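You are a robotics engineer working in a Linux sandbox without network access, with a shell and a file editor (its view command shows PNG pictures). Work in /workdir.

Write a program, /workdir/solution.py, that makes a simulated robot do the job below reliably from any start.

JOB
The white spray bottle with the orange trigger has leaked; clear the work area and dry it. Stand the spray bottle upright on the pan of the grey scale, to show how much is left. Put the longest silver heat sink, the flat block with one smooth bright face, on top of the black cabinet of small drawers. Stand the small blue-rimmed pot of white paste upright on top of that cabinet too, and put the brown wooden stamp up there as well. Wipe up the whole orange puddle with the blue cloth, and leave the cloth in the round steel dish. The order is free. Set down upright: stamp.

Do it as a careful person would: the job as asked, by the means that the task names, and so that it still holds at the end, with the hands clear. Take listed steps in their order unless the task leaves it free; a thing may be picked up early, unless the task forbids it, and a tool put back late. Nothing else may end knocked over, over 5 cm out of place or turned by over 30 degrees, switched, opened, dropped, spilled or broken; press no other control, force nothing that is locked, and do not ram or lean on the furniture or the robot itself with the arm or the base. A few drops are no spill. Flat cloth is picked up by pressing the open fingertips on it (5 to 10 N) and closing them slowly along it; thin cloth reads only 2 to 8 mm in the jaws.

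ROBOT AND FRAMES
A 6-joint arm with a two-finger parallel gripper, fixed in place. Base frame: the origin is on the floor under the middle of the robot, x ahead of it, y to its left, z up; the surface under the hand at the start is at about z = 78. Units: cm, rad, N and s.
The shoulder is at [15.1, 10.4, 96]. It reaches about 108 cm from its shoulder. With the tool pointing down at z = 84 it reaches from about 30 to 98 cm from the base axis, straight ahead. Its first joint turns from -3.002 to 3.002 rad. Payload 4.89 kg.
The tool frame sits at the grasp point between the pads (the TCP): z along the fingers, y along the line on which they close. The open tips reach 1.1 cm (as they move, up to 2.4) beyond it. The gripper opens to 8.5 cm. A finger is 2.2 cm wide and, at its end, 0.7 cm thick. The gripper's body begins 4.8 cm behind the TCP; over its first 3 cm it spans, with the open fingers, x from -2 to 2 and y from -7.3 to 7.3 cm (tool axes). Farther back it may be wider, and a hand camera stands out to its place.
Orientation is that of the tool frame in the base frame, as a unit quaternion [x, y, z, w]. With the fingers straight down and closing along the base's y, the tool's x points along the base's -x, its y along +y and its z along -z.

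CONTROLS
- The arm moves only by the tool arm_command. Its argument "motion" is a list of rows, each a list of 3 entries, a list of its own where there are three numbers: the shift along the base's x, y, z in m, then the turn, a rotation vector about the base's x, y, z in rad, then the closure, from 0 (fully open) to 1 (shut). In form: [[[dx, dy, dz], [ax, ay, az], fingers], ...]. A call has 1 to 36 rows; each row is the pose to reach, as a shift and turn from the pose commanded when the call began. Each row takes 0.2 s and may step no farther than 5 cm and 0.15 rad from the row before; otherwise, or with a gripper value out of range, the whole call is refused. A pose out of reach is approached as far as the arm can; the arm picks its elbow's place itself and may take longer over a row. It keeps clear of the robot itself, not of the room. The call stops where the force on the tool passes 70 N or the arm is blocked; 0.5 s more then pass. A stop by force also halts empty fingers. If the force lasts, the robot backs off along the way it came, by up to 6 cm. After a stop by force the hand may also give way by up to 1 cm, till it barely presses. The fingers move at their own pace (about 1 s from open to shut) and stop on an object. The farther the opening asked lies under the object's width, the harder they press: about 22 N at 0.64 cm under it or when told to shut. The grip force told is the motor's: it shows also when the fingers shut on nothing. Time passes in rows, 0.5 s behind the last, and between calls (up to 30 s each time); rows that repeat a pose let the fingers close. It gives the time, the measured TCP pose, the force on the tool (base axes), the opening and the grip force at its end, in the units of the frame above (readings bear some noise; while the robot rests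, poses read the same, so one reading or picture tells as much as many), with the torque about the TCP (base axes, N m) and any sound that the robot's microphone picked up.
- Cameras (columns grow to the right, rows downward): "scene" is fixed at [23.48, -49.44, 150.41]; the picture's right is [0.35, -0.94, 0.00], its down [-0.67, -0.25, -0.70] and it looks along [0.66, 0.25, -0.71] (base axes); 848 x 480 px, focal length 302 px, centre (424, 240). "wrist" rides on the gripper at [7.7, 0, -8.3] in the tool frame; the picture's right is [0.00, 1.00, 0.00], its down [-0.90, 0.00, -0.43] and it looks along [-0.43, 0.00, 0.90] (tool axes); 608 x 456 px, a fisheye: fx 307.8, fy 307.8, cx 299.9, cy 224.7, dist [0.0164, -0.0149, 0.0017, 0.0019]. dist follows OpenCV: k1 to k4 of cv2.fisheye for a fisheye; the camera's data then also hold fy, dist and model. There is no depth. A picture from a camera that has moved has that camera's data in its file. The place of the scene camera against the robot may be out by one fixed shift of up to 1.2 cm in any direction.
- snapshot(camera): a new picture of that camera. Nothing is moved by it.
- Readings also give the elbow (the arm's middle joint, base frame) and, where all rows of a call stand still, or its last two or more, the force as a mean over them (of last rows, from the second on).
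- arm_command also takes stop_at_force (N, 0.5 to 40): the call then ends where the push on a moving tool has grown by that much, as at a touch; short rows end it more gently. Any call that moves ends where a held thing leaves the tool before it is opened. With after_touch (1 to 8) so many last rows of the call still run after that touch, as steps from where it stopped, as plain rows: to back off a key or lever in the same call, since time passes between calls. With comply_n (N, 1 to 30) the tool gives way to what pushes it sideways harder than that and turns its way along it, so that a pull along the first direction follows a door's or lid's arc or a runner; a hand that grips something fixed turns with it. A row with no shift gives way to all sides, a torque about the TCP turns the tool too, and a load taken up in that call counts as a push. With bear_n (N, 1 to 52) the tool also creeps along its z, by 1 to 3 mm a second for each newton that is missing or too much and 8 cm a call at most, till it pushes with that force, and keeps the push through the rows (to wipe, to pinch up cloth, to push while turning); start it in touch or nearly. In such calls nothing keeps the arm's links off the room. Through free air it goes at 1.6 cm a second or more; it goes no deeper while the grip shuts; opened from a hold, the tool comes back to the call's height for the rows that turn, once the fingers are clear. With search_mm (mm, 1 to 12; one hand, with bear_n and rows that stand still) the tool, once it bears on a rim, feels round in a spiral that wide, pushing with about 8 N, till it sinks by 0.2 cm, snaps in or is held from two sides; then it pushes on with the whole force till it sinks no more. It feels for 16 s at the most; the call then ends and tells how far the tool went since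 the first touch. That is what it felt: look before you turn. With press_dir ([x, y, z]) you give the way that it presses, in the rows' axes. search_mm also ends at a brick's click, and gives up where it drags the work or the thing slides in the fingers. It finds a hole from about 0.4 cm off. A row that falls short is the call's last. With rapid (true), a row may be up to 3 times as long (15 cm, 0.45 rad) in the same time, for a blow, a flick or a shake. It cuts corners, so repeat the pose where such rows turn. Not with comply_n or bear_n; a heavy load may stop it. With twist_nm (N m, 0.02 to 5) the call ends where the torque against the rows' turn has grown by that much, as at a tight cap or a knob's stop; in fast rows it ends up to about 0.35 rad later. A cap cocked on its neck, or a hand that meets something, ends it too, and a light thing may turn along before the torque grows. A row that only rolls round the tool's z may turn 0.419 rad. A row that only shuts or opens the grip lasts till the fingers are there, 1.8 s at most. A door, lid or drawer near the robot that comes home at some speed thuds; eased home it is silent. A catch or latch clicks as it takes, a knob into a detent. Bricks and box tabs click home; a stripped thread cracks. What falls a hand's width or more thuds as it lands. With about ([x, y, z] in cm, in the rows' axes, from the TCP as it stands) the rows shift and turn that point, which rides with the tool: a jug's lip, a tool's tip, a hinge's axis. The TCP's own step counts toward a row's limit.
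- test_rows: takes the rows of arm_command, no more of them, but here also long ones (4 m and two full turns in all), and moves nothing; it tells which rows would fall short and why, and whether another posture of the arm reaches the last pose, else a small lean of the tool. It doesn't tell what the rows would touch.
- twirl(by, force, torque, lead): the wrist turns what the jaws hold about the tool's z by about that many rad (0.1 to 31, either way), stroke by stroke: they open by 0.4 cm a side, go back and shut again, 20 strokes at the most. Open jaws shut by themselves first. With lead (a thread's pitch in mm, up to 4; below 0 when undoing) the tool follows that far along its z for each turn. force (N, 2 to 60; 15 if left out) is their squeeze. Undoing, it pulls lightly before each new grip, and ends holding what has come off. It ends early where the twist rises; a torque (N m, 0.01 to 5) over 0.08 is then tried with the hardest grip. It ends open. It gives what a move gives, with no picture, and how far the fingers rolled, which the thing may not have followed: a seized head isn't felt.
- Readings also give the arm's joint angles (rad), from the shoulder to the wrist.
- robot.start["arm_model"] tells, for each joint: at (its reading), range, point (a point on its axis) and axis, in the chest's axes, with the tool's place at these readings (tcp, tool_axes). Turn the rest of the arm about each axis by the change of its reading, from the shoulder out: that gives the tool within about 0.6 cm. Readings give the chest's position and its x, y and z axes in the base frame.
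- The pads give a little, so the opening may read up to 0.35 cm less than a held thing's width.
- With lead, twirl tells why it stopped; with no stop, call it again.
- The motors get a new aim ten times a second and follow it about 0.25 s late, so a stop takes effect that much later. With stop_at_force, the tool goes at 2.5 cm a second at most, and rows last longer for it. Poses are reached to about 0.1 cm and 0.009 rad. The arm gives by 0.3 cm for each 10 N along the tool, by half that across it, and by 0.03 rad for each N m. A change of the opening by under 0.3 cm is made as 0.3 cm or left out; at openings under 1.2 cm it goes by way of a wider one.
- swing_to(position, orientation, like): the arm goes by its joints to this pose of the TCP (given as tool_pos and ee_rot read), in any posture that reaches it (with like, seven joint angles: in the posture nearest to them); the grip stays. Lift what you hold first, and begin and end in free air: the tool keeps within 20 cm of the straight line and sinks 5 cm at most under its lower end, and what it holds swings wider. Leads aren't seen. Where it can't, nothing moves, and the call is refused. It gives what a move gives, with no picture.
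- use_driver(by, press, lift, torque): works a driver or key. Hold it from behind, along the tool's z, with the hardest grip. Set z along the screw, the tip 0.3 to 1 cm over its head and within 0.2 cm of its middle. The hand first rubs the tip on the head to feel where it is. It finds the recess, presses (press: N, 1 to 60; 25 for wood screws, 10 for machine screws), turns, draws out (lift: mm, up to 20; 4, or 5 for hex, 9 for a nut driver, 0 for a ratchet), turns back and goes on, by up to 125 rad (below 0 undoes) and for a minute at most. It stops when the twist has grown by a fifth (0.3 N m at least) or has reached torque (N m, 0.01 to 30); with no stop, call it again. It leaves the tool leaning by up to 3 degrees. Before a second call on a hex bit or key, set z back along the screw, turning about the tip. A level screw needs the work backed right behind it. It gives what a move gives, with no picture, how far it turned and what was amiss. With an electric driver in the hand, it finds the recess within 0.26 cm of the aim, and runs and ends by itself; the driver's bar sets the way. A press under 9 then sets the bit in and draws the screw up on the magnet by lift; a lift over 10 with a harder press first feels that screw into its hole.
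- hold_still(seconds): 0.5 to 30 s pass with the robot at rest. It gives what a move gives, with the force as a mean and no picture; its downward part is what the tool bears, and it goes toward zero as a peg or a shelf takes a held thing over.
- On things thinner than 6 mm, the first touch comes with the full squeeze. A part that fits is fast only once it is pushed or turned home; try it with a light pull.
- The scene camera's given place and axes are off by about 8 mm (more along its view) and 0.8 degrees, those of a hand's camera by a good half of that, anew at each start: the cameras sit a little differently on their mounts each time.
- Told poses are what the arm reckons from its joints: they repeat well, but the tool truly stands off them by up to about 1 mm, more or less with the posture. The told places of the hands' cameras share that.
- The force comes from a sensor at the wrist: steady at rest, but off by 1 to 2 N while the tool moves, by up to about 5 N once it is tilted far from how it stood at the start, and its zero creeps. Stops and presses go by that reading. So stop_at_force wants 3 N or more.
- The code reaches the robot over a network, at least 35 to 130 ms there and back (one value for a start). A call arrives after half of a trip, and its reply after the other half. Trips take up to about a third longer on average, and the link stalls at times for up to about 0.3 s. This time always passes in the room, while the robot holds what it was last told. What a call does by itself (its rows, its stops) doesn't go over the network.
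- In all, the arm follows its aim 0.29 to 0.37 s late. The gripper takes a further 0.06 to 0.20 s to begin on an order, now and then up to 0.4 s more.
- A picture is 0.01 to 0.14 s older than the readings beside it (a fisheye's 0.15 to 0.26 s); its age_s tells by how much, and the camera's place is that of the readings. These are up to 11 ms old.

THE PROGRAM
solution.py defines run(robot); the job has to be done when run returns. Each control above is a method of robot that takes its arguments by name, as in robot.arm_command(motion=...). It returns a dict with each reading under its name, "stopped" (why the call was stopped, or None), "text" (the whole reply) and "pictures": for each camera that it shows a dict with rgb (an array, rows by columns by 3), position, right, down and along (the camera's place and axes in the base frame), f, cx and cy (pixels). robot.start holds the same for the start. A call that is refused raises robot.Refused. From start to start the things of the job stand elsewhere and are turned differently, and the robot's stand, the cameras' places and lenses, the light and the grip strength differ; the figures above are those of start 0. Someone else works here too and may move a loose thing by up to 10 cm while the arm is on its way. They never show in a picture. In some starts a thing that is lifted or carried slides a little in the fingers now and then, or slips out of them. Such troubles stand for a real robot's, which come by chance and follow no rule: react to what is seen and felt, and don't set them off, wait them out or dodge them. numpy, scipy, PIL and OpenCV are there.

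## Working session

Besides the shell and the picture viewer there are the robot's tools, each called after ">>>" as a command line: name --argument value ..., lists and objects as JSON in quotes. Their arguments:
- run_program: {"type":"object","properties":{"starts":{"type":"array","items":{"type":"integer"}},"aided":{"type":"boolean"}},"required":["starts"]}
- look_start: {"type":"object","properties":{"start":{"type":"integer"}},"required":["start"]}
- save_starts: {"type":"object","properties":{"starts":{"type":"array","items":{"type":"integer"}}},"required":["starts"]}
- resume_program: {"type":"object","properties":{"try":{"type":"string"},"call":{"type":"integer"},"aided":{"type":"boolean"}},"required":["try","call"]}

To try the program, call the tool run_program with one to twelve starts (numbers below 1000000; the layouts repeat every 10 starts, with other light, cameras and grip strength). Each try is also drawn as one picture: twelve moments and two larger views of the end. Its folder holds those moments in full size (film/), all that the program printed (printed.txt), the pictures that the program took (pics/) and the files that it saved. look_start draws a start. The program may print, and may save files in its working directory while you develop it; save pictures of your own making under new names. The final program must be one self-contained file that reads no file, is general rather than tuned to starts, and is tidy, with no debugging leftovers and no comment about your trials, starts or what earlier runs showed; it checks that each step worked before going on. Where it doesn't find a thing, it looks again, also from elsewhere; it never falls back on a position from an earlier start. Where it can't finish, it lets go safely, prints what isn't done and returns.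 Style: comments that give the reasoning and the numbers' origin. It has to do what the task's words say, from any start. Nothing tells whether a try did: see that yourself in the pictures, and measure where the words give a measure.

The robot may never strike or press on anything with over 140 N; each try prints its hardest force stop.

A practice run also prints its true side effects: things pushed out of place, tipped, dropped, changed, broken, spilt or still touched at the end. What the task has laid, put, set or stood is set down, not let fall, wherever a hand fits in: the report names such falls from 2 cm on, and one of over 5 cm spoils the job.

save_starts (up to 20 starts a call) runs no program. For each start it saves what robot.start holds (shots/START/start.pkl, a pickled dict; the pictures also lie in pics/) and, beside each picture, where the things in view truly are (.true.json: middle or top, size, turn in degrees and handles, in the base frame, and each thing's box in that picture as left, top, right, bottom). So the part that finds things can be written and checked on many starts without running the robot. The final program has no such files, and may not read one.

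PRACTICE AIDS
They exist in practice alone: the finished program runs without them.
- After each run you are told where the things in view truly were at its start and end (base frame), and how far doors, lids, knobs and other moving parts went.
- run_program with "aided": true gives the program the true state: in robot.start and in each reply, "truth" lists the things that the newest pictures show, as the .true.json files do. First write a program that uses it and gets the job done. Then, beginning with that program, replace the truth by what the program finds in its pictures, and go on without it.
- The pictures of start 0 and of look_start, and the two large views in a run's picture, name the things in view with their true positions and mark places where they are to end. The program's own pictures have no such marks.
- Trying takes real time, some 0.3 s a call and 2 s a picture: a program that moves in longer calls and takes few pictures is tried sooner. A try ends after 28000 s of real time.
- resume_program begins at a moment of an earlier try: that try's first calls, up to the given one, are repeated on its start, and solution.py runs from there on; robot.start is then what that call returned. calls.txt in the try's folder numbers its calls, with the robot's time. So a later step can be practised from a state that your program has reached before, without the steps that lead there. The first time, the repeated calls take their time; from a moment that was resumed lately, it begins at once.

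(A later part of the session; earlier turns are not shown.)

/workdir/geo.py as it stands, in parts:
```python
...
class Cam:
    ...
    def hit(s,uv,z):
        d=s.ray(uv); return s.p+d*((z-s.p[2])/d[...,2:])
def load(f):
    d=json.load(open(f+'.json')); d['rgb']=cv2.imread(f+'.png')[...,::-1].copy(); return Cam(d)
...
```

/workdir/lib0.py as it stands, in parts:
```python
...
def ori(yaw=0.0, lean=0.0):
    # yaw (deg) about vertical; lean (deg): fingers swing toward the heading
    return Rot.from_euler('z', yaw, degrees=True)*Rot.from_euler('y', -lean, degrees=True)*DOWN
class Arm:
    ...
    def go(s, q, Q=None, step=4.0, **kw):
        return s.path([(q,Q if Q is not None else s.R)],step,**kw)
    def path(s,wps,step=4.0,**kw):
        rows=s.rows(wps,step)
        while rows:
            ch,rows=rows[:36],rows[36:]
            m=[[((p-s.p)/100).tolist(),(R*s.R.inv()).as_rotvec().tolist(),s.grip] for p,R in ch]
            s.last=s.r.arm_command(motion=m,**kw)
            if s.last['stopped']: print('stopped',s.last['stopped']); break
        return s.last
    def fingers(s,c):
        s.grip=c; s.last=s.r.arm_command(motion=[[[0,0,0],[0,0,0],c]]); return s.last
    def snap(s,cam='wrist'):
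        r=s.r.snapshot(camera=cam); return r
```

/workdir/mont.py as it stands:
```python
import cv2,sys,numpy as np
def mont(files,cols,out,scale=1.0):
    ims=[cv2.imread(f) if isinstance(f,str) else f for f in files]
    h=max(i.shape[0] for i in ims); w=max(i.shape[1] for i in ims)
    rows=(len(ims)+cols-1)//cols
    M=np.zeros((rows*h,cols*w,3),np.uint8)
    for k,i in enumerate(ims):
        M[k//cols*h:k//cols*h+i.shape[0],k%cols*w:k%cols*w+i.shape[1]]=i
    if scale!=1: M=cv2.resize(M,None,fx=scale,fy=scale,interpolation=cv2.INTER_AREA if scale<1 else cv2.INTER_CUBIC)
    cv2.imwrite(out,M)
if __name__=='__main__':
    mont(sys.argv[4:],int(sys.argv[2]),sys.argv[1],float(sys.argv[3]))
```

View /workdir/v/a.png

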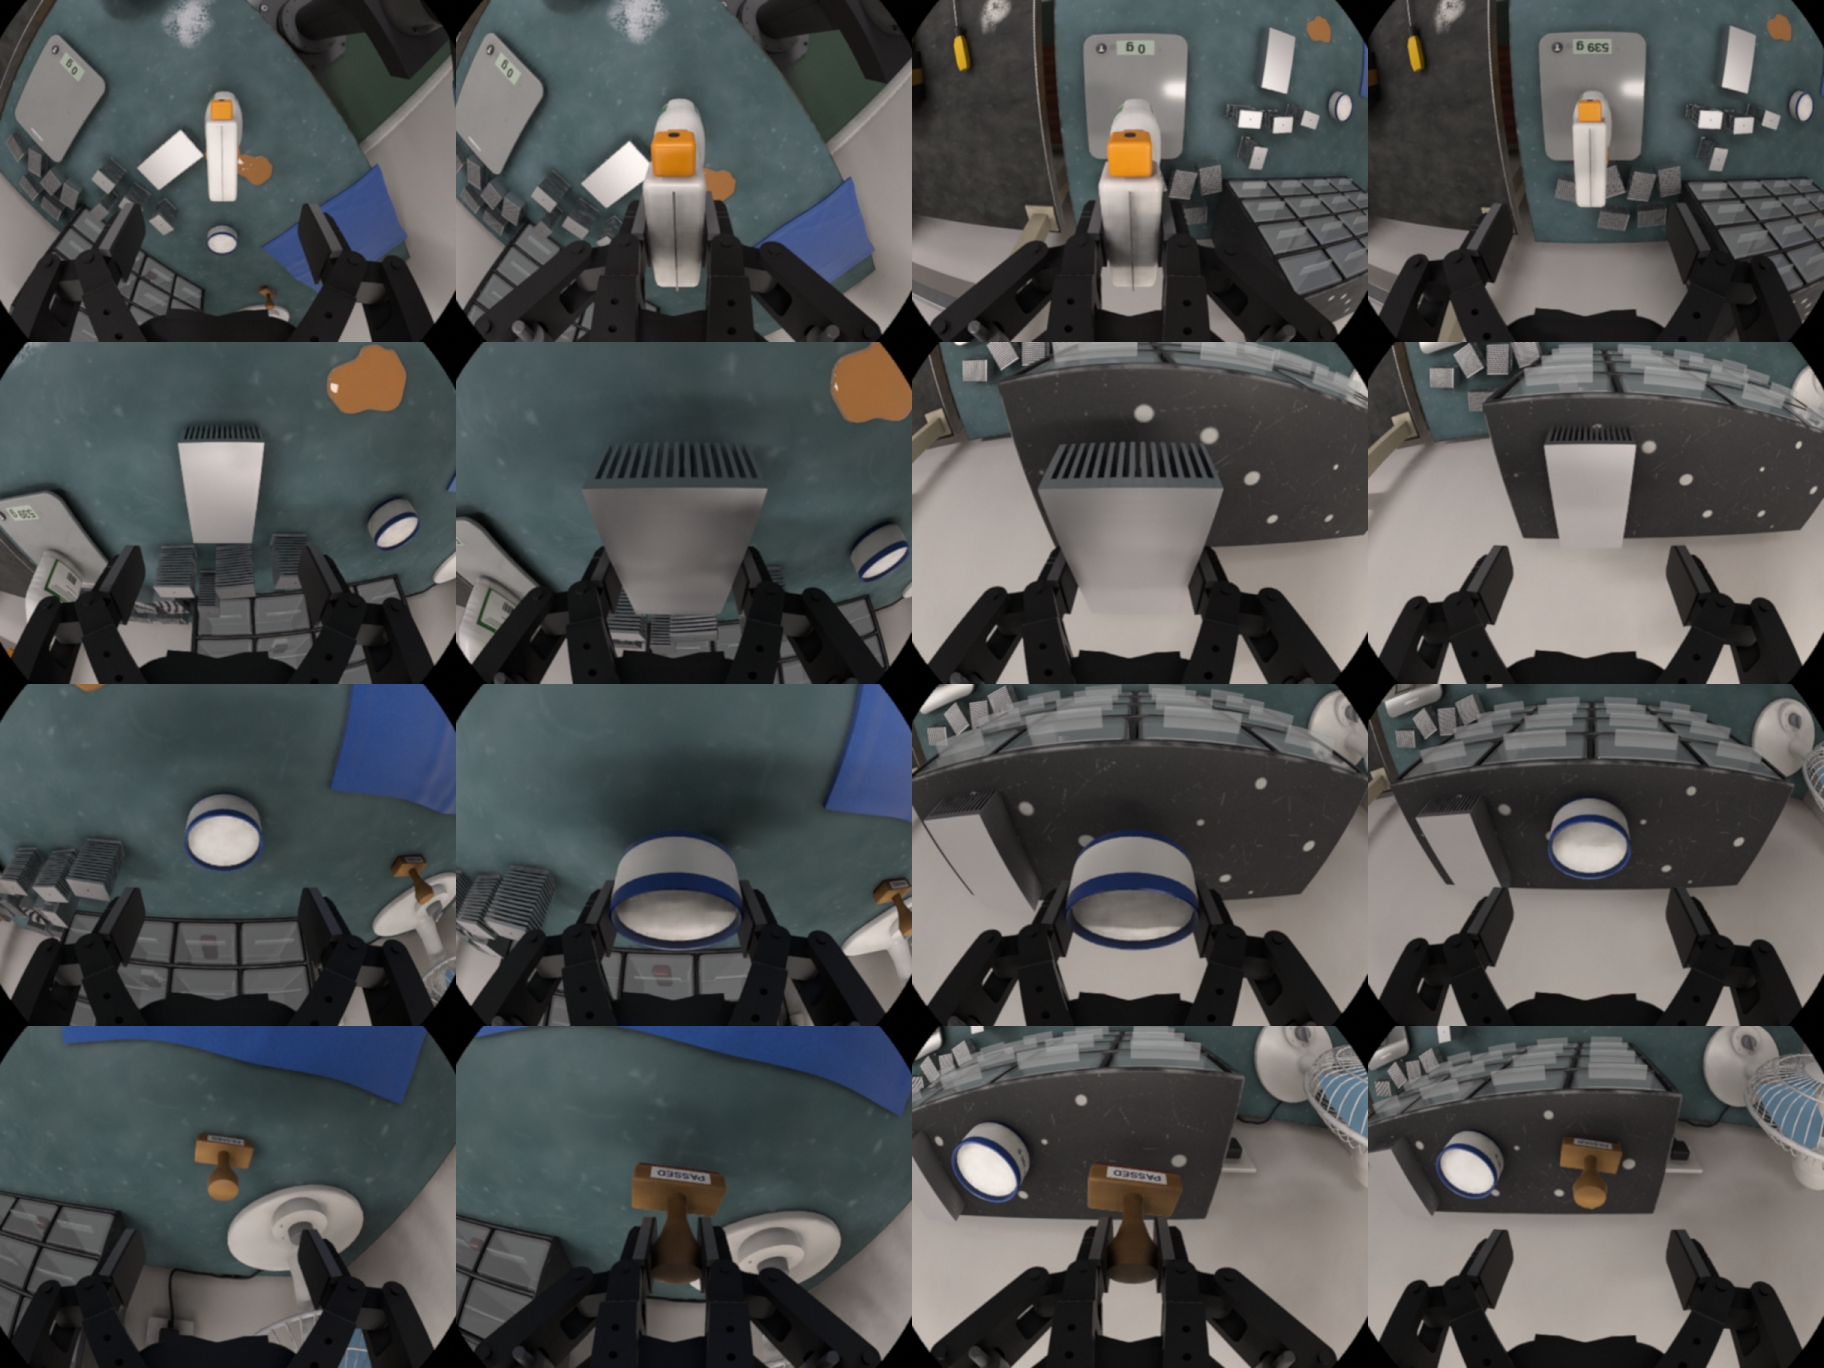

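```bash
cd /workdir; python3 - <<'E'
from geo import *
w=load('runs/002_start0/pics/004_wrist')
for uv in [(316,174),(352,174),(334,160),(334,189)]: print(w.hit(np.array(uv,float),78))
E
cat >> lib0.py <<'E'
def brief(tag,r):
    print(tag,r['time_s'],r['tool_pos'],'F',r['force'],'gap',r['finger_gap'],r['grasp_force'],(r['stopped'] or '')[:60], [l for l in r['text'].split('\n') if 'sound' in l or 'hear' in l])
def wrap(a): return (a+180)%360-180
E
cat lib0.py > solution.py; cat >> solution.py <<'E'
def run(robot):
    a=Arm(robot); a.last=robot.hold_still(seconds=0.5)
    def sn(c='wrist'):
        r=a.snap(c)
        for t in r['truth']:
            if 'cloth' in t['name']: print({k:v for k,v in t.items() if k not in('box','name','corners')})
    c=np.array([48.1,39.9,78.])
    a.go(c+[0,0,15],ori(0,0)); a.go(c+[0,0,3])
    brief('touch',a.go(c,step=0.15,stop_at_force=4))
    n=14
    r=a.last=robot.arm_command(motion=[[[0,0,0],[0,0,0],0]]*3+[[[0,0,0],[0,0,0],(k+1)/n] for k in range(n)]+[[[0,0,0],[0,0,0],1]]*3,bear_n=7); a.grip=1
    print(r['text']); sn(); 
    brief('up',a.go(a.p+[0,0,10],step=2)); sn(); sn('scene')
    brief('up',a.go(a.p+[0,0,20],step=2)); sn(); sn('scene')
    p=np.array([52.3,9.5,78.])
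    brief('over',a.go(p+[0,0,30])); sn(); sn('scene')
    brief('dn',a.go(p+[0,0,8],step=2))
    brief('touch',a.go(p,step=0.2,stop_at_force=5)); sn(); sn('scene')
    pts=[(2.5*np.cos(t),2.5*np.sin(t)) for t in np.linspace(0,4*np.pi,24)]+[(0,0)]
    r=a.last=robot.arm_command(motion=[[[x/100,y/100,0],[0,0,0],1] for x,y in pts],bear_n=8)
    print(r['text'])
    brief('up',a.go(p+[0,0,30],step=2)); sn()
    d=np.array([40.9,-34.4,78])
    brief('over',a.go(d+[0,0,32])); sn(); sn('scene')
    brief('dn',a.go(d+[0,0,16],step=1)); sn('scene')
    brief('dn',a.go(d+[0,0,6],step=1)); sn('scene')
    a.fingers(0); a.go(d+[0,0,25]); sn(); sn('scene')
E
```

```text
[51.29135864  3.14901539 78.        ]
[51.21116424 10.50938447 78.        ]
[48.39732528  6.81625166 78.        ]
[54.31480735  6.80680809 78.        ]
```

>>> resume_program --try "003_start0" --call 75 --aided true

```text
start 0: the program ran to its end; ended at 161 s after 33 calls; force stops 0; side effects: none; picture: runs/004_start0/film.png
truly, at the start (base frame, cm): bench cleaner bottle middle [48.5, -5.0, 89.2], turned 47.0 degrees; parts scale pan top [71.8, -31.0, 79.8], turned -90.0 degrees; long heat sink middle [61.3, -5.5, 79.4], turned -5.0 degrees; small parts cabinet top top [94.0, 7.0, 108.0], turned -90.0 degrees; thermal paste pot middle [67.6, 14.6, 79.7], turned 129.0 degrees; rubber stamp middle [73.5, 39.5, 81.3], turned -90.0 degrees; microfibre cloth middle [48.1, 39.9, 78.3], its own corners [[31.6, 56.9, 78.3], [31.3, 24.5, 78.4], [63.6, 23.7, 78.3], [63.8, 56.0, 78.5]], 100% lying open; steel dish middle [40.9, -34.4, 80.5], turned -131.0 degrees; bench cleaner bottle trigger middle [46.4, -7.3, 96.0], turned to -0.0 degrees (shut 0.0, open 20.0)
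truly, at the end (base frame, cm): bench cleaner bottle middle [71.8, -31.0, 91.0], turned 0.0 degrees; parts scale pan top [71.8, -31.0, 79.8], turned -90.0 degrees; long heat sink middle [94.0, -5.0, 109.4], turned 0.0 degrees; small parts cabinet top top [94.0, 7.0, 108.0], turned -90.0 degrees; thermal paste pot middle [92.1, 7.0, 109.7], turned 129.0 degrees; rubber stamp middle [92.0, 18.9, 111.3], turned -100.0 degrees; microfibre cloth middle [40.7, -34.5, 82.2], its own corners [[35.2, -30.3, 82.9], [39.6, -41.6, 78.3], [42.0, -37.6, 78.7], [43.1, -25.9, 81.5]], 22% lying open; steel dish middle [40.9, -34.7, 80.5], turned -130.0 degrees; bench cleaner bottle trigger middle [68.8, -31.0, 97.8], turned to -0.0 degrees (shut 0.0, open 20.0); parts scale tare button middle [61.4, -36.5, 79.9], slid to -0.0 (shut 0.0, open 0.2); lid middle [33.5, -55.5, 78.5], turned -90.0 degrees; parts scale middle [70.0, -31.0, 78.9], turned -90.0 degrees; board screw middle [36.6, -64.6, 78.7], turned 98.0 degrees; white screw pot middle [35.0, -65.0, 79.7], turned -90.0 degrees; board screw middle [36.2, -65.6, 78.7], turned 27.0 degrees; board screw middle [33.5, -65.6, 78.7], turned 152.0 degrees
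truly, parts that move: bench cleaner bottle trigger turns from 0 (shut) to 20 (open) degrees: -0 at the start, -0 to -0 on the way, -0 at the end; parts scale tare button slides from 0 (shut) to 2 (open) mm: -0 at the start, -0 to -0 on the way, -0 at the end; top right small parts cabinet drawer slides from 0 (shut) to 125 (open) mm: 0 at the start, 0 to 0 on the way, 0 at the end; second right small parts cabinet drawer slides from 0 (shut) to 125 (open) mm: 0 at the start, 0 to 0 on the way, 0 at the end; top third small parts cabinet drawer slides from 0 (shut) to 125 (open) mm: 0 at the start, 0 to 0 on the way, 0 at the end; top second small parts cabinet drawer slides from 0 (shut) to 125 (open) mm: 0 at the start, 0 to 0 on the way, 0 at the end; second third small parts cabinet drawer slides from 0 (shut) to 125 (open) mm: 0 at the start, 0 to 0 on the way, 0 at the end; second second small parts cabinet drawer slides from 0 (shut) to 125 (open) mm: 0 at the start, 0 to 0 on the way, 0 at the end
, 0.1, 0.1] gap 0.88 19.2  []
stopped stopped in row 20: the force on the tool changed by as much as was asked; the commanded pose now lies on the row's line, as far along as the tool got
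touch 137.4 [52.29, 9.55, 82.72] F [-0.1, 0.5, 3.3] gap 0.88 19.3 stopped in row 20: the force on the tool changed by as much  []
{'centre': [51.6, 9.3, 80.0], 'top_z': 84.0, 'own_corners': [[46.2, 14.7, 78.3], [45.3, 4.0, 78.3], [52.9, 5.5, 78.3], [58.3, 15.2, 78.5]], 'lies_open': 0.25}
{'centre': [51.6, 9.3, 80.0], 'top_z': 84.0, 'own_corners': [[46.2, 14.7, 78.3], [45.3, 4.0, 78.3], [52.9, 5.5, 78.3], [58.3, 15.2, 78.5]], 'lies_open': 0.25}
time_s: 143.3
tool_pos: [52.43, 9.5, 81.53]
ee_rot: [0.0, 1.0, -0.002, 0.003]
force: [3.6, -0.3, 5.1]
ft_torque: [0.01, -0.02, -0.02]
finger_gap: 0.88
grasp_force: 19.3
joint angles: [-0.084, 0.278, 0.0, 2.217, 2.499, 1.574, -0.082]
elbow: [17.6, -0.3, 136.9]
joints allow a turn about the tool's z of: [3.142, -2.967]
chest position: [-0.0, 0.02, 95.98]
chest axes: [[1.0, 0.0, 0.0], [0.0, 1.0, 0.0], [0.0, 0.0, 1.0]]
up 146.8 [52.14, 9.57, 107.75] F [0.6, 0.3, -1.4] gap 0.88 19.1  []
{'centre': [51.9, 9.7, 97.8], 'top_z': 107.0, 'own_corners': [[49.5, 16.6, 88.0], [48.3, 1.6, 88.6], [53.0, 6.7, 87.6], [56.0, 15.9, 88.4]], 'lies_open': 0.19}
over 150.0 [40.93, -34.48, 110.05] F [0.5, 0.5, -1.3] gap 0.88 19.5  []
{'centre': [40.7, -34.1, 100.1], 'top_z': 109.3, 'own_corners': [[38.5, -27.2, 90.3], [37.1, -42.3, 90.8], [42.1, -36.9, 89.8], [44.4, -27.6, 90.8]], 'lies_open': 0.19}
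{'centre': [40.7, -33.8, 100.1], 'top_z': 109.3, 'own_corners': [[38.2, -26.4, 90.6], [37.4, -40.6, 90.3], [41.9, -35.9, 89.8], [44.4, -26.4, 91.3]], 'lies_open': 0.19}
dn 154.2 [40.92, -34.39, 93.96] F [-0.2, 0.3, -0.2] gap 0.88 19.5  []
{'centre': [40.7, -34.3, 85.0], 'top_z': 93.2, 'own_corners': [[35.6, -30.2, 83.3], [37.4, -41.3, 78.3], [42.0, -37.1, 78.7], [43.3, -25.3, 81.6]], 'lies_open': 0.22}
dn 157.1 [40.91, -34.4, 84.05] F [-0.2, -0.2, 1.2] gap 0.88 19.1  []
{'centre': [40.8, -33.9, 81.7], 'top_z': 86.1, 'own_corners': [[35.7, -30.3, 83.4], [38.7, -41.1, 78.3], [42.0, -37.1, 78.6], [42.5, -25.7, 82.2]], 'lies_open': 0.21}
{'centre': [40.7, -34.5, 82.2], 'top_z': 86.6, 'own_corners': [[35.2, -30.3, 82.9], [39.6, -41.6, 78.3], [42.0, -37.6, 78.7], [43.1, -25.9, 81.5]], 'lies_open': 0.22}
{'centre': [40.7, -34.5, 82.2], 'top_z': 86.6, 'own_corners': [[35.2, -30.3, 82.9], [39.6, -41.6, 78.3], [42.0, -37.6, 78.7], [43.1, -25.9, 81.5]], 'lies_open': 0.22}
```

```bash
cd /workdir; grep -v "^joint\|^chest\|^elbow" runs/004_start0/printed.txt | cut -c1-190 | head -18; ls runs/004_start0/pics/*.png; python3 - <<'E'
import glob,cv2
from geo import *; from mont import mont
w=[cv2.resize(cv2.imread(f),(456,342)) for f in sorted(glob.glob('runs/004_start0/pics/*wrist.png'))[-8:]]
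s=[cv2.resize(cv2.imread(f)[150:440,90:477],(456,342)) for f in sorted(glob.glob('runs/004_start0/pics/*scene.png'))[-8:]]
mont(w+s,4,'v/a.png')
E
```

```text
stopped stopped in row 14: the force on the tool changed by as much as was asked; the commanded pose now lies on the row's line, as far along as the tool got
touch 114.9 [48.13, 39.9, 79.43] F [0.2, 0.4, 1.7] gap 8.53 0.1 stopped in row 14: the force on the tool changed by as much  []
time_s: 122.6
tool_pos: [48.15, 39.96, 80.73]
ee_rot: [0.0, 1.0, -0.001, 0.002]
force: [-0.4, 0.1, 6.9]
mean force: [0.13, 0.05, 8.71]
ft_torque: [-0.01, 0.03, -0.02]
finger_gap: 0.92
grasp_force: 19.6
{'centre': [48.1, 40.0, 78.6], 'top_z': 81.6, 'own_corners': [[34.8, 56.6, 78.3], [34.7, 24.5, 78.5], [60.6, 24.3, 78.3], [61.2, 55.5, 78.6]], 'lies_open': 0.83}
up 124.3 [48.12, 39.92, 90.38] F [0.3, 0.1, -0.8] gap 0.88 19.0  []
{'centre': [48.3, 39.9, 82.1], 'top_z': 89.6, 'own_corners': [[37.9, 53.5, 78.3], [37.8, 27.4, 78.5], [58.9, 28.2, 78.3], [57.4, 52.8, 78.6]], 'lies_open': 0.49}
{'centre': [48.3, 39.9, 82.1], 'top_z': 89.6, 'own_corners': [[37.9, 53.5, 78.3], [37.8, 27.4, 78.5], [58.9, 28.2, 78.3], [57.4, 52.8, 78.6]], 'lies_open': 0.49}
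up 127.2 [48.12, 39.92, 110.41] F [0.3, 0.3, -1.3] gap 0.88 18.6  []
{'centre': [47.7, 39.9, 100.3], 'top_z': 109.7, 'own_corners': [[42.6, 45.7, 89.9], [41.2, 33.5, 91.1], [48.2, 35.8, 90.4], [54.0, 45.9, 90.4]], 'lies_open': 0.2}
{'centre': [47.8, 40.0, 100.3], 'top_z': 109.7, 'own_corners': [[42.8, 45.7, 89.9], [41.5, 33.6, 91.0], [48.2, 36.0, 90.3], [54.1, 45.6, 90.4]], 'lies_open': 0.2}
over 129.8 [52.28, 9.45, 107.95] F [0.2, 0.6, -0.9] gap 0.88 19.2  []
runs/004_start0/pics/093_scene.png
runs/004_start0/pics/101_wrist.png
runs/004_start0/pics/103_wrist.png
runs/004_start0/pics/104_scene.png
runs/004_start0/pics/106_wrist.png
runs/004_start0/pics/107_scene.png
runs/004_start0/pics/109_wrist.png
runs/004_start0/pics/110_scene.png
runs/004_start0/pics/114_wrist.png
runs/004_start0/pics/115_scene.png
runs/004_start0/pics/119_wrist.png
runs/004_start0/pics/121_wrist.png
runs/004_start0/pics/122_scene.png
runs/004_start0/pics/124_scene.png
runs/004_start0/pics/126_scene.png
runs/004_start0/pics/129_wrist.png
runs/004_start0/pics/130_scene.png
```

View /workdir/v/a.png

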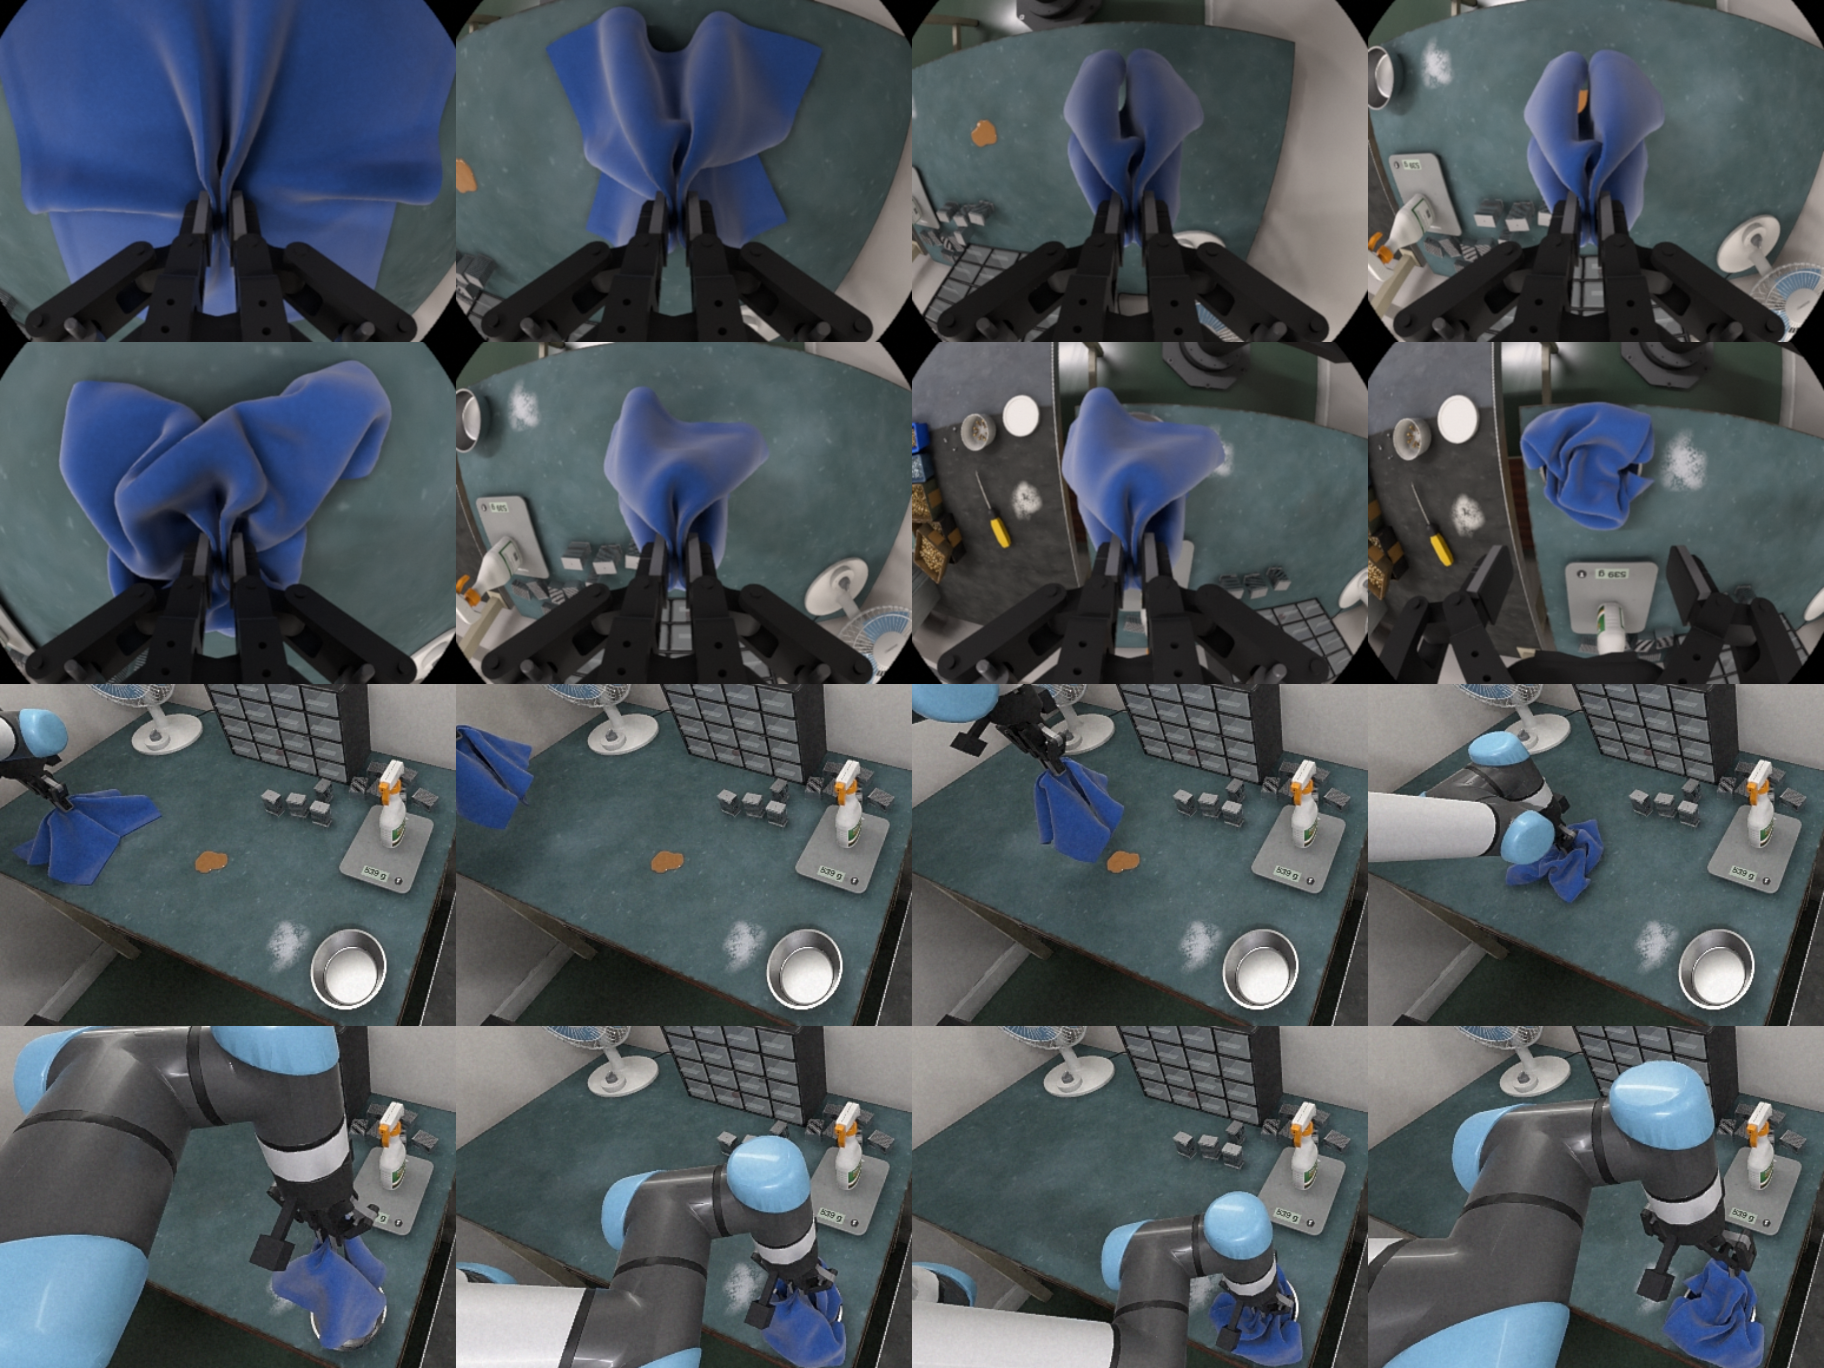

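```bash
cd /workdir; tail -36 runs/004_start0/calls.txt | tr '\n' ';'
cat lib0.py > solution.py; cat >> solution.py <<'E'
def run(robot):
    a=Arm(robot); a.last=robot.hold_still(seconds=0.5); a.grip=1
    def sn(c='wrist'):
        r=a.snap(c)
        for t in r['truth']:
            if 'cloth' in t['name']: print({k:v for k,v in t.items() if k not in('box','name','corners')})
            if 'dish' in t['name']: print(t['centre'],t['yaw'])
    d=np.array([40.9,-34.4,78])
    # j6 = j1 - yaw ; j1 about -1.05
    y0=105
    a.path([(d+[0,0,32],ori(y,0)) for y in (50,y0)]); print(a.last['joint angles'])
    a.go(d+[0,0,23.5],step=2); sn()
    W=[(d+[4*np.cos(t)*min(1,t/1.5,(9-t)/1.5),4*np.sin(t)*min(1,t/1.5,(9-t)/1.5),23.5-2*t/9],ori(y0,0)) for t in np.linspace(0.3,9,26)]
    a.path(W); sn()
    W=[(d+[0,0,21.5-12*t],ori(y0-200*t,0)) for t in np.linspace(0.1,1,10)]
    brief('tw',a.path(W)); sn()
    W=[(d+[0,0,9.5-4*t],ori(y0-200-130*t,0)) for t in np.linspace(0.1,1,10)]
    brief('tw',a.path(W)); sn()
    a.fingers(0.6); a.go(d+[0,0,18],step=2); a.fingers(0); a.path([(d+[8,0,25],ori(y,0)) for y in (-120,0)]); sn(); sn('scene')
E
```

```text
73 105.7 s arm_command;74 105.7 s snapshot;75 105.8 s snapshot;76 106.9 s hold_still;77 110.0 s arm_command;78 111.5 s arm_command;79 114.9 s arm_command;80 122.6 s arm_command;81 122.6 s snapshot;82 124.3 s arm_command;83 124.4 s snapshot;84 124.5 s snapshot;85 127.2 s arm_command;86 127.2 s snapshot;87 127.3 s snapshot;88 129.8 s arm_command;89 129.8 s snapshot;90 129.9 s snapshot;91 132.8 s arm_command;92 137.4 s arm_command;93 137.5 s snapshot;94 137.6 s snapshot;95 143.3 s arm_command;96 146.8 s arm_command;97 146.8 s snapshot;98 150.0 s arm_command;99 150.0 s snapshot;100 150.1 s snapshot;101 154.2 s arm_command;102 154.3 s snapshot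;103 157.1 s arm_command;104 157.2 s snapshot;105 159.3 s arm_command;106 161.0 s arm_command;107 161.1 s snapshot;108 161.1 s snapshot;
```

>>> resume_program --try "004_start0" --call 98 --aided true

```text
start 0: the program ran to its end; ended at 192 s after 16 calls; force stops 0; side effects: none; picture: runs/005_start0/film.png
truly, at the start (base frame, cm): bench cleaner bottle middle [48.5, -5.0, 89.2], turned 47.0 degrees; parts scale pan top [71.8, -31.0, 79.8], turned -90.0 degrees; long heat sink middle [61.3, -5.5, 79.4], turned -5.0 degrees; small parts cabinet top top [94.0, 7.0, 108.0], turned -90.0 degrees; thermal paste pot middle [67.6, 14.6, 79.7], turned 129.0 degrees; rubber stamp middle [73.5, 39.5, 81.3], turned -90.0 degrees; microfibre cloth middle [48.1, 39.9, 78.3], its own corners [[31.6, 56.9, 78.3], [31.3, 24.5, 78.4], [63.6, 23.7, 78.3], [63.8, 56.0, 78.5]], 100% lying open; steel dish middle [40.9, -34.4, 80.5], turned -131.0 degrees; bench cleaner bottle trigger middle [46.4, -7.3, 96.0], turned to -0.0 degrees (shut 0.0, open 20.0)
truly, at the end (base frame, cm): bench cleaner bottle middle [71.8, -31.0, 91.0], turned 0.0 degrees; parts scale pan top [71.8, -31.0, 79.8], turned -90.0 degrees; long heat sink middle [94.0, -5.0, 109.4], turned 0.0 degrees; small parts cabinet top top [94.0, 7.0, 108.0], turned -90.0 degrees; thermal paste pot middle [92.1, 7.0, 109.7], turned 129.0 degrees; rubber stamp middle [92.0, 18.9, 111.3], turned -100.0 degrees; microfibre cloth middle [41.4, -34.2, 82.7], its own corners [[39.8, -29.8, 78.9], [35.4, -28.8, 78.4], [43.1, -36.1, 78.7], [42.9, -38.4, 78.7]], 19% lying open; steel dish middle [40.9, -34.4, 80.5], turned -131.0 degrees; bench cleaner bottle trigger middle [68.8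, -31.0, 97.8], turned to -0.0 degrees (shut 0.0, open 20.0); parts scale tare button middle [61.4, -36.5, 79.9], slid to -0.0 (shut 0.0, open 0.2); parts scale middle [70.0, -31.0, 78.9], turned -90.0 degrees; lid middle [33.5, -55.5, 78.5], turned -90.0 degrees; small heat sink middle [72.0, -12.0, 80.9], turned -90.0 degrees; hand screwdriver middle [52.2, -66.4, 79.2], turned 10.0 degrees; white screw pot middle [35.0, -65.0, 79.7], turned -90.0 degrees; board screw middle [33.6, -64.3, 78.7], turned 113.0 degrees
truly, parts that move: bench cleaner bottle trigger turns from 0 (shut) to 20 (open) degrees: -0 at the start, -0 to -0 on the way, -0 at the end; top second small parts cabinet drawer slides from 0 (shut) to 125 (open) mm: 0 at the start, 0 to 0 on the way, 0 at the end; top third small parts cabinet drawer slides from 0 (shut) to 125 (open) mm: 0 at the start, 0 to 0 on the way, 0 at the end; top left small parts cabinet drawer slides from 0 (shut) to 125 (open) mm: 0 at the start, 0 to 0 on the way, 0 at the end; top right small parts cabinet drawer slides from 0 (shut) to 125 (open) mm: 0 at the start, 0 to 0 on the way, 0 at the end; second second small parts cabinet drawer slides from 0 (shut) to 125 (open) mm: 0 at the start, 0 to 0 on the way, 0 at the end; desk fan speed dial turns from 0 (shut) to 120 (open) degrees: 0 at the start, 0 to 0 on the way, 0 at the end; desk fan vanes turns from 0 (shut) to 180 (open) degrees: 0 at the start, 0 to 0 on the way, 0 at the end
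[-1.054, -0.044, 0.0, 1.724, 1.684, 1.573, -2.887]
{'centre': [40.7, -34.9, 91.3], 'top_z': 100.7, 'own_corners': [[35.7, -40.6, 82.9], [49.2, -35.4, 82.2], [43.2, -32.5, 80.4], [33.0, -33.6, 82.4]], 'lies_open': 0.19}
[40.9, -34.4, 80.5] -131.0
{'centre': [41.0, -34.5, 89.2], 'top_z': 98.7, 'own_corners': [[37.9, -37.8, 78.8], [48.1, -32.6, 80.2], [41.7, -32.6, 78.6], [36.6, -32.0, 79.5]], 'lies_open': 0.18}
[40.9, -34.4, 80.5] -131.0
tw 169.2 [40.92, -34.43, 87.58] F [-0.2, -0.1, 0.3] gap 0.84 18.5  []
{'centre': [40.8, -34.8, 82.8], 'top_z': 86.8, 'own_corners': [[39.4, -38.8, 78.7], [47.2, -37.7, 78.3], [41.7, -32.7, 78.7], [39.8, -30.2, 78.7]], 'lies_open': 0.17}
[40.9, -34.4, 80.5] -131.0
tw 173.9 [40.95, -34.41, 83.9] F [1.5, 1.3, 10.0] gap 0.84 17.6  []
{'centre': [40.6, -34.7, 81.1], 'top_z': 85.6, 'own_corners': [[36.6, -36.6, 79.2], [38.9, -41.8, 78.6], [42.7, -34.0, 78.5], [43.0, -30.5, 78.8]], 'lies_open': 0.13}
[40.9, -34.4, 80.5] -131.0
{'centre': [41.4, -34.2, 82.7], 'top_z': 89.3, 'own_corners': [[39.8, -29.8, 78.9], [35.4, -28.8, 78.4], [43.1, -36.1, 78.7], [42.9, -38.4, 78.7]], 'lies_open': 0.19}
[40.9, -34.4, 80.5] -131.0
{'centre': [41.4, -34.2, 82.7], 'top_z': 89.3, 'own_corners': [[39.8, -29.8, 78.9], [35.4, -28.8, 78.4], [43.1, -36.1, 78.7], [42.9, -38.4, 78.7]], 'lies_open': 0.19}
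[40.9, -34.4, 80.5] -131.0
```

```bash
cd /workdir; D=$(ls -d runs/* | tail -1); echo $D; python3 mont.py v/a.png 3 0.8 $(ls $D/pics/*wrist.png | tail -5) $(ls $D/pics/*scene.png | tail -1)
```

```text
runs/005_start0
```

View /workdir/v/a.png

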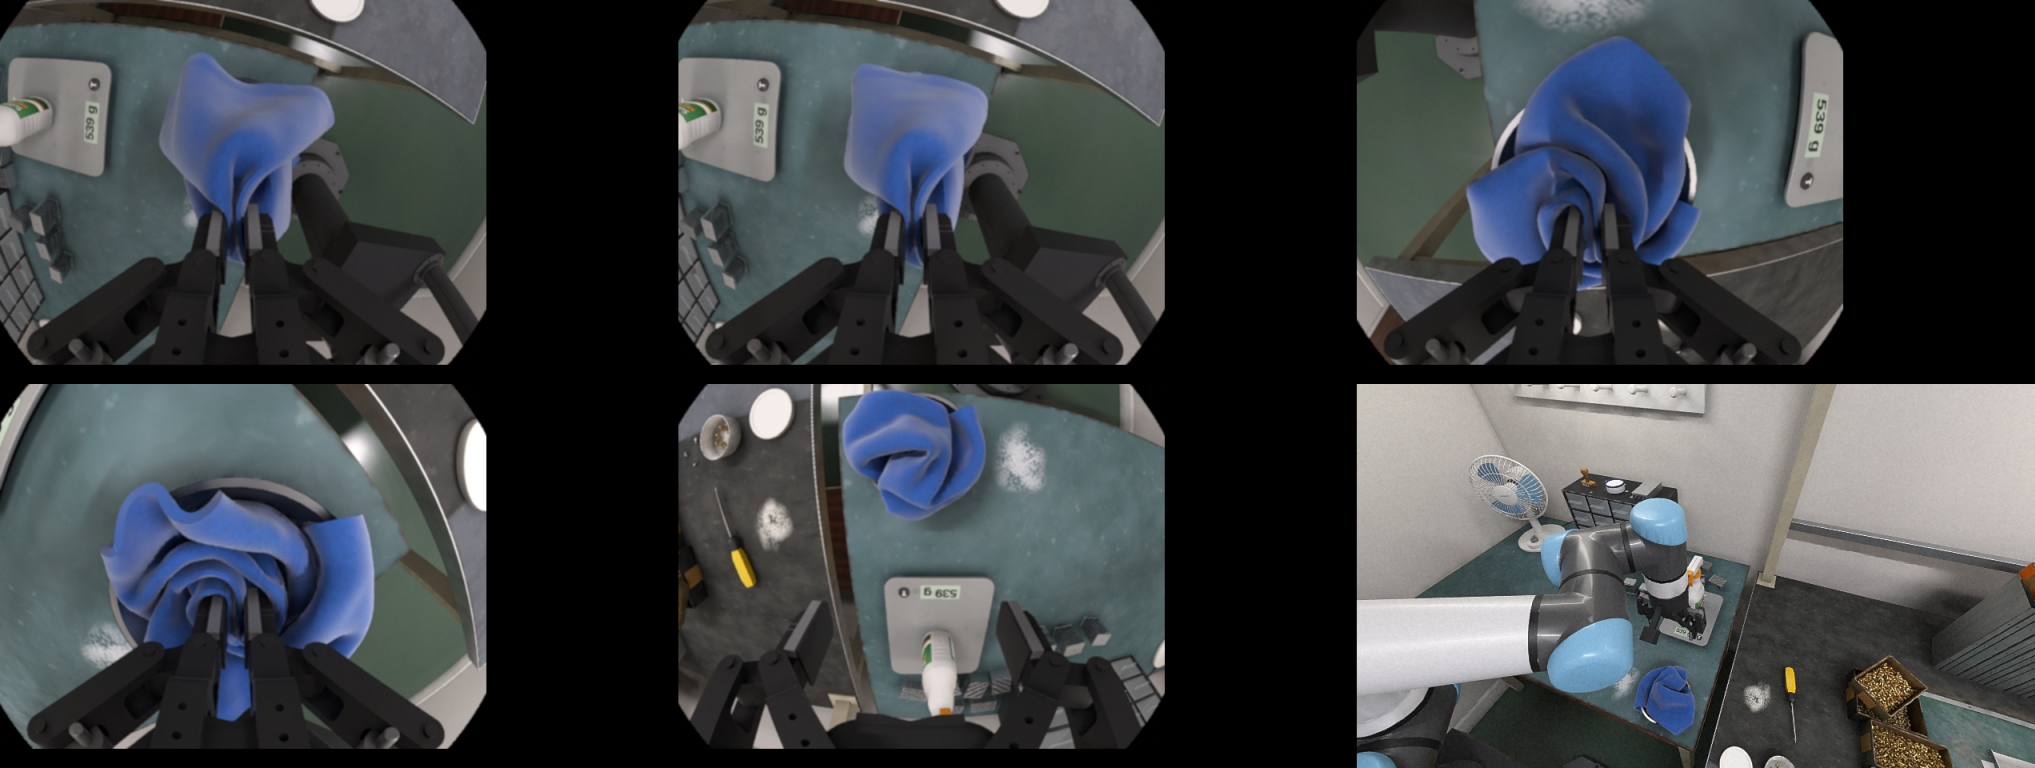

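```bash
cd /workdir; cat lib0.py > solution.py; cat >> solution.py <<'E'
def run(robot):
    a=Arm(robot); a.last=robot.hold_still(seconds=0.5); a.grip=1
    def sn(c='wrist'):
        r=a.snap(c)
        for t in r['truth']:
            if 'cloth' in t['name']: print(np.round(t['centre']-d,1),t['top_z'],[(round(float(np.hypot(*(c-d)[:2])),1),c[2]) for c in t['own_corners']],t['lies_open'])
            if 'dish' in t['name']: print('   ',t['centre'],t['yaw'])
    d=np.array([40.9,-34.4,78])
    a.go(d+[0,0,23],step=2)
    E=10.5
    W=[(d+[6.5*np.cos(t)*min(1,t/1.5,(E-t)/1.5),6.5*np.sin(t)*min(1,t/1.5,(E-t)/1.5),23-1.5*t/E],ori(0,0)) for t in np.linspace(0.3,E,30)]
    a.path(W); sn()
    W=[(d+[0,0,21.5-13*t],ori(-120*t,0)) for t in np.linspace(0.1,1,10)]
    brief('tw',a.path(W)); sn()
    brief('dn',a.go(d+[0,0,4],step=0.5,stop_at_force=8)); sn()
    a.fingers(0); sn(); a.go(d+[0,0,16],step=2); a.go(d+[0,0,20],ori(0,0)); sn()
    brief('dn',a.go(d+[0,0,9])); brief('dn',a.go(d+[0,0,3],step=0.5,stop_at_force=10)); sn()
    a.go(d+[0,0,12],step=2); a.go(d+[5,0,20]); sn(); sn('scene')
E
```

```text
(no output)
```

>>> resume_program --try "004_start0" --call 98 --aided true

```text
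start 0: the program ran to its end; ended at 183 s after 20 calls; force stops 0; side effects: none; picture: runs/006_start0/film.png
truly, at the start (base frame, cm): bench cleaner bottle middle [48.5, -5.0, 89.2], turned 47.0 degrees; parts scale pan top [71.8, -31.0, 79.8], turned -90.0 degrees; long heat sink middle [61.3, -5.5, 79.4], turned -5.0 degrees; small parts cabinet top top [94.0, 7.0, 108.0], turned -90.0 degrees; thermal paste pot middle [67.6, 14.6, 79.7], turned 129.0 degrees; rubber stamp middle [73.5, 39.5, 81.3], turned -90.0 degrees; microfibre cloth middle [48.1, 39.9, 78.3], its own corners [[31.6, 56.9, 78.3], [31.3, 24.5, 78.4], [63.6, 23.7, 78.3], [63.8, 56.0, 78.5]], 100% lying open; steel dish middle [40.9, -34.4, 80.5], turned -131.0 degrees; bench cleaner bottle trigger middle [46.4, -7.3, 96.0], turned to -0.0 degrees (shut 0.0, open 20.0)
truly, at the end (base frame, cm): bench cleaner bottle middle [71.8, -31.0, 91.0], turned 0.0 degrees; parts scale pan top [71.8, -31.0, 79.8], turned -90.0 degrees; long heat sink middle [94.0, -5.0, 109.4], turned 0.0 degrees; small parts cabinet top top [94.0, 7.0, 108.0], turned -90.0 degrees; thermal paste pot middle [92.1, 7.0, 109.7], turned 129.0 degrees; rubber stamp middle [92.0, 18.9, 111.3], turned -100.0 degrees; microfibre cloth middle [40.4, -33.5, 81.6], its own corners [[35.5, -27.0, 78.4], [36.5, -41.0, 78.5], [42.5, -34.3, 78.7], [46.5, -27.4, 78.4]], 21% lying open; steel dish middle [40.8, -34.5, 80.5], turned -132.0 degrees; bench cleaner bottle trigger middle [68.8, -31.0, 97.8], turned to -0.0 degrees (shut 0.0, open 20.0); parts scale tare button middle [61.4, -36.5, 79.9], slid to -0.0 (shut 0.0, open 0.2); parts scale middle [70.0, -31.0, 78.9], turned -90.0 degrees; lid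 middle [33.5, -55.5, 78.5], turned -90.0 degrees; white screw pot middle [35.0, -65.0, 79.7], turned -90.0 degrees; hand screwdriver middle [52.2, -66.4, 79.2], turned 10.0 degrees; board screw middle [36.2, -65.6, 78.7], turned 27.0 degrees; board screw middle [33.5, -65.6, 78.7], turned 152.0 degrees
truly, parts that move: bench cleaner bottle trigger turns from 0 (shut) to 20 (open) degrees: -0 at the start, -0 to -0 on the way, -0 at the end; parts scale tare button slides from 0 (shut) to 2 (open) mm: -0 at the start, -0 to -0 on the way, -0 at the end
[-0.3  0.1 11.6] 98.8 [(8.6, 79.6), (5.6, 83.2), (1.6, 79.1), (7.9, 79.8)] 0.2
    [40.9, -34.4, 80.5] -131.0
tw 164.2 [40.84, -34.39, 86.5] F [0.7, 0.0, -0.3] gap 0.84 18.5  []
[-0.6  0.5  4.2] 86.4 [(9.0, 78.4), (7.7, 78.5), (1.6, 78.7), (8.2, 78.3)] 0.21
    [40.9, -34.4, 80.5] -131.0
stopped stopped in row 10: the force on the tool changed by as much as was asked; the commanded pose now lies on the row's line, as far along as the tool got
dn 167.0 [40.94, -34.48, 82.93] F [0.5, 0.3, 4.7] gap 0.84 18.4 stopped in row 10: the force on the tool changed by as much  []
[-0.4  0.4  3.4] 85.2 [(9.1, 78.4), (7.9, 78.5), (1.6, 78.6), (9.2, 79.9)] 0.21
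    [40.9, -34.4, 80.5] -131.0
[-0.5  0.4  3.9] 86.1 [(9.1, 78.4), (7.9, 78.5), (1.6, 78.7), (9.7, 79.4)] 0.21
    [40.8, -34.5, 80.5] -132.0
[-0.6  0.7  4. ] 86.6 [(9.1, 78.2), (8.0, 78.5), (1.6, 78.7), (9.2, 78.4)] 0.22
    [40.8, -34.5, 80.5] -132.0
dn 177.1 [40.93, -34.34, 86.98] F [0.0, -0.2, 0.1] gap 8.48 0.2  []
dn 180.2 [40.86, -34.55, 81.2] F [-0.1, -0.9, 4.7] gap 8.68 0.1  []
[-0.4  0.6  3.3] 85.3 [(9.1, 78.3), (7.9, 78.5), (1.6, 78.7), (8.4, 80.7)] 0.19
    [40.8, -34.5, 80.5] -132.0
[-0.5  0.9  3.6] 85.8 [(9.2, 78.4), (7.9, 78.5), (1.6, 78.7), (9.0, 78.4)] 0.21
    [40.8, -34.5, 80.5] -132.0
[-0.5  0.9  3.6] 85.8 [(9.2, 78.4), (7.9, 78.5), (1.6, 78.7), (9.0, 78.4)] 0.21
    [40.8, -34.5, 80.5] -132.0
```

```bash
cd /workdir; D=$(ls -d runs/* | tail -1); echo $D; python3 mont.py v/a.png 4 0.7 $(ls $D/pics/*wrist.png | tail -7)
```

```text
runs/006_start0
```

View /workdir/v/a.png

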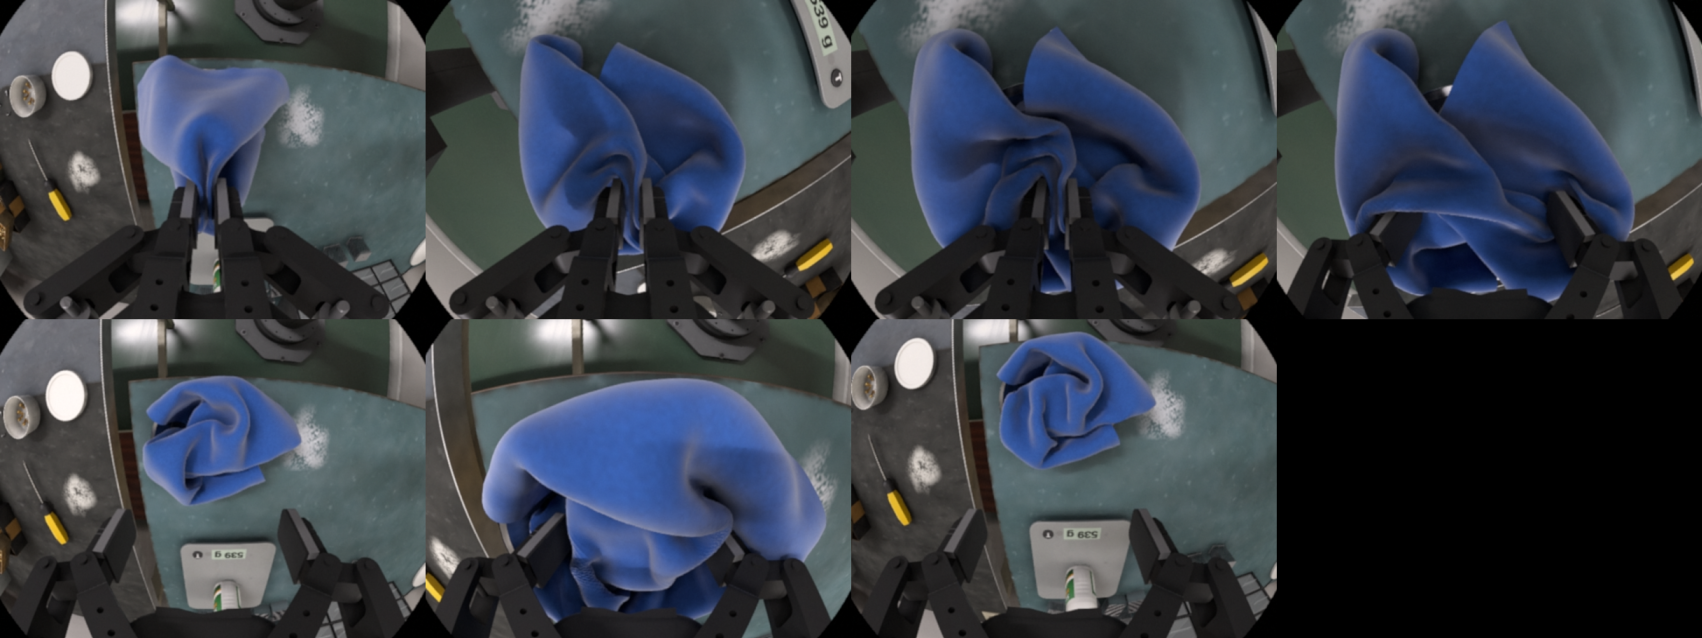

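```bash
cd /workdir; cat lib0.py > solution.py; cat >> solution.py <<'E'
def run(robot):
    a=Arm(robot); a.last=robot.hold_still(seconds=0.5); a.grip=1
    def sn(c='wrist'):
        r=a.snap(c)
        for t in r['truth']:
            if 'cloth' in t['name']: print(t['centre'],t['top_z'],[(round(float(np.hypot(*(c-d)[:2])),1),c[2]) for c in t['own_corners']],t['lies_open']); cl=t
            if 'dish' in t['name']: print('   ',t['centre'],t['yaw'])
        return cl
    d=np.array([40.9,-34.4,78])
    a.path([([42,8,104],ori()),([42,8,98],ori())])
    a.path([([50,8,88],ori()),([62,8,82],ori())],step=2.5); sn()
    a.fingers(0); a.go([62,8,90]); a.go([58,8,100]); cl=sn()
    c=np.array([52.5,cl['centre'][1],78]); print(c)
    a.go(c+[0,0,6]); brief('touch',a.go(c,step=0.4,stop_at_force=6))
    n=8
    r=a.last=robot.arm_command(motion=[[[0,0,0],[0,0,0],0]]*3+[[[0,0,0],[0,0,0],(k+1)/n] for k in range(n)]+[[[0,0,0],[0,0,0],1]]*3,bear_n=9); a.grip=1
    brief('pinch',r); sn()
    brief('up',a.go(c+[0,0,22])); sn(); sn('scene')
    a.go(d+[0,0,22]); a.go(d+[0,0,9],step=2); sn()
    brief('dn',a.go(d+[0,0,3],step=0.5,stop_at_force=10)); sn()
    a.fingers(0.3); a.go(d+[0,0,14],step=2); a.go(d+[5,0,20]); sn(); sn('scene')
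E
```

```text
(no output)
```

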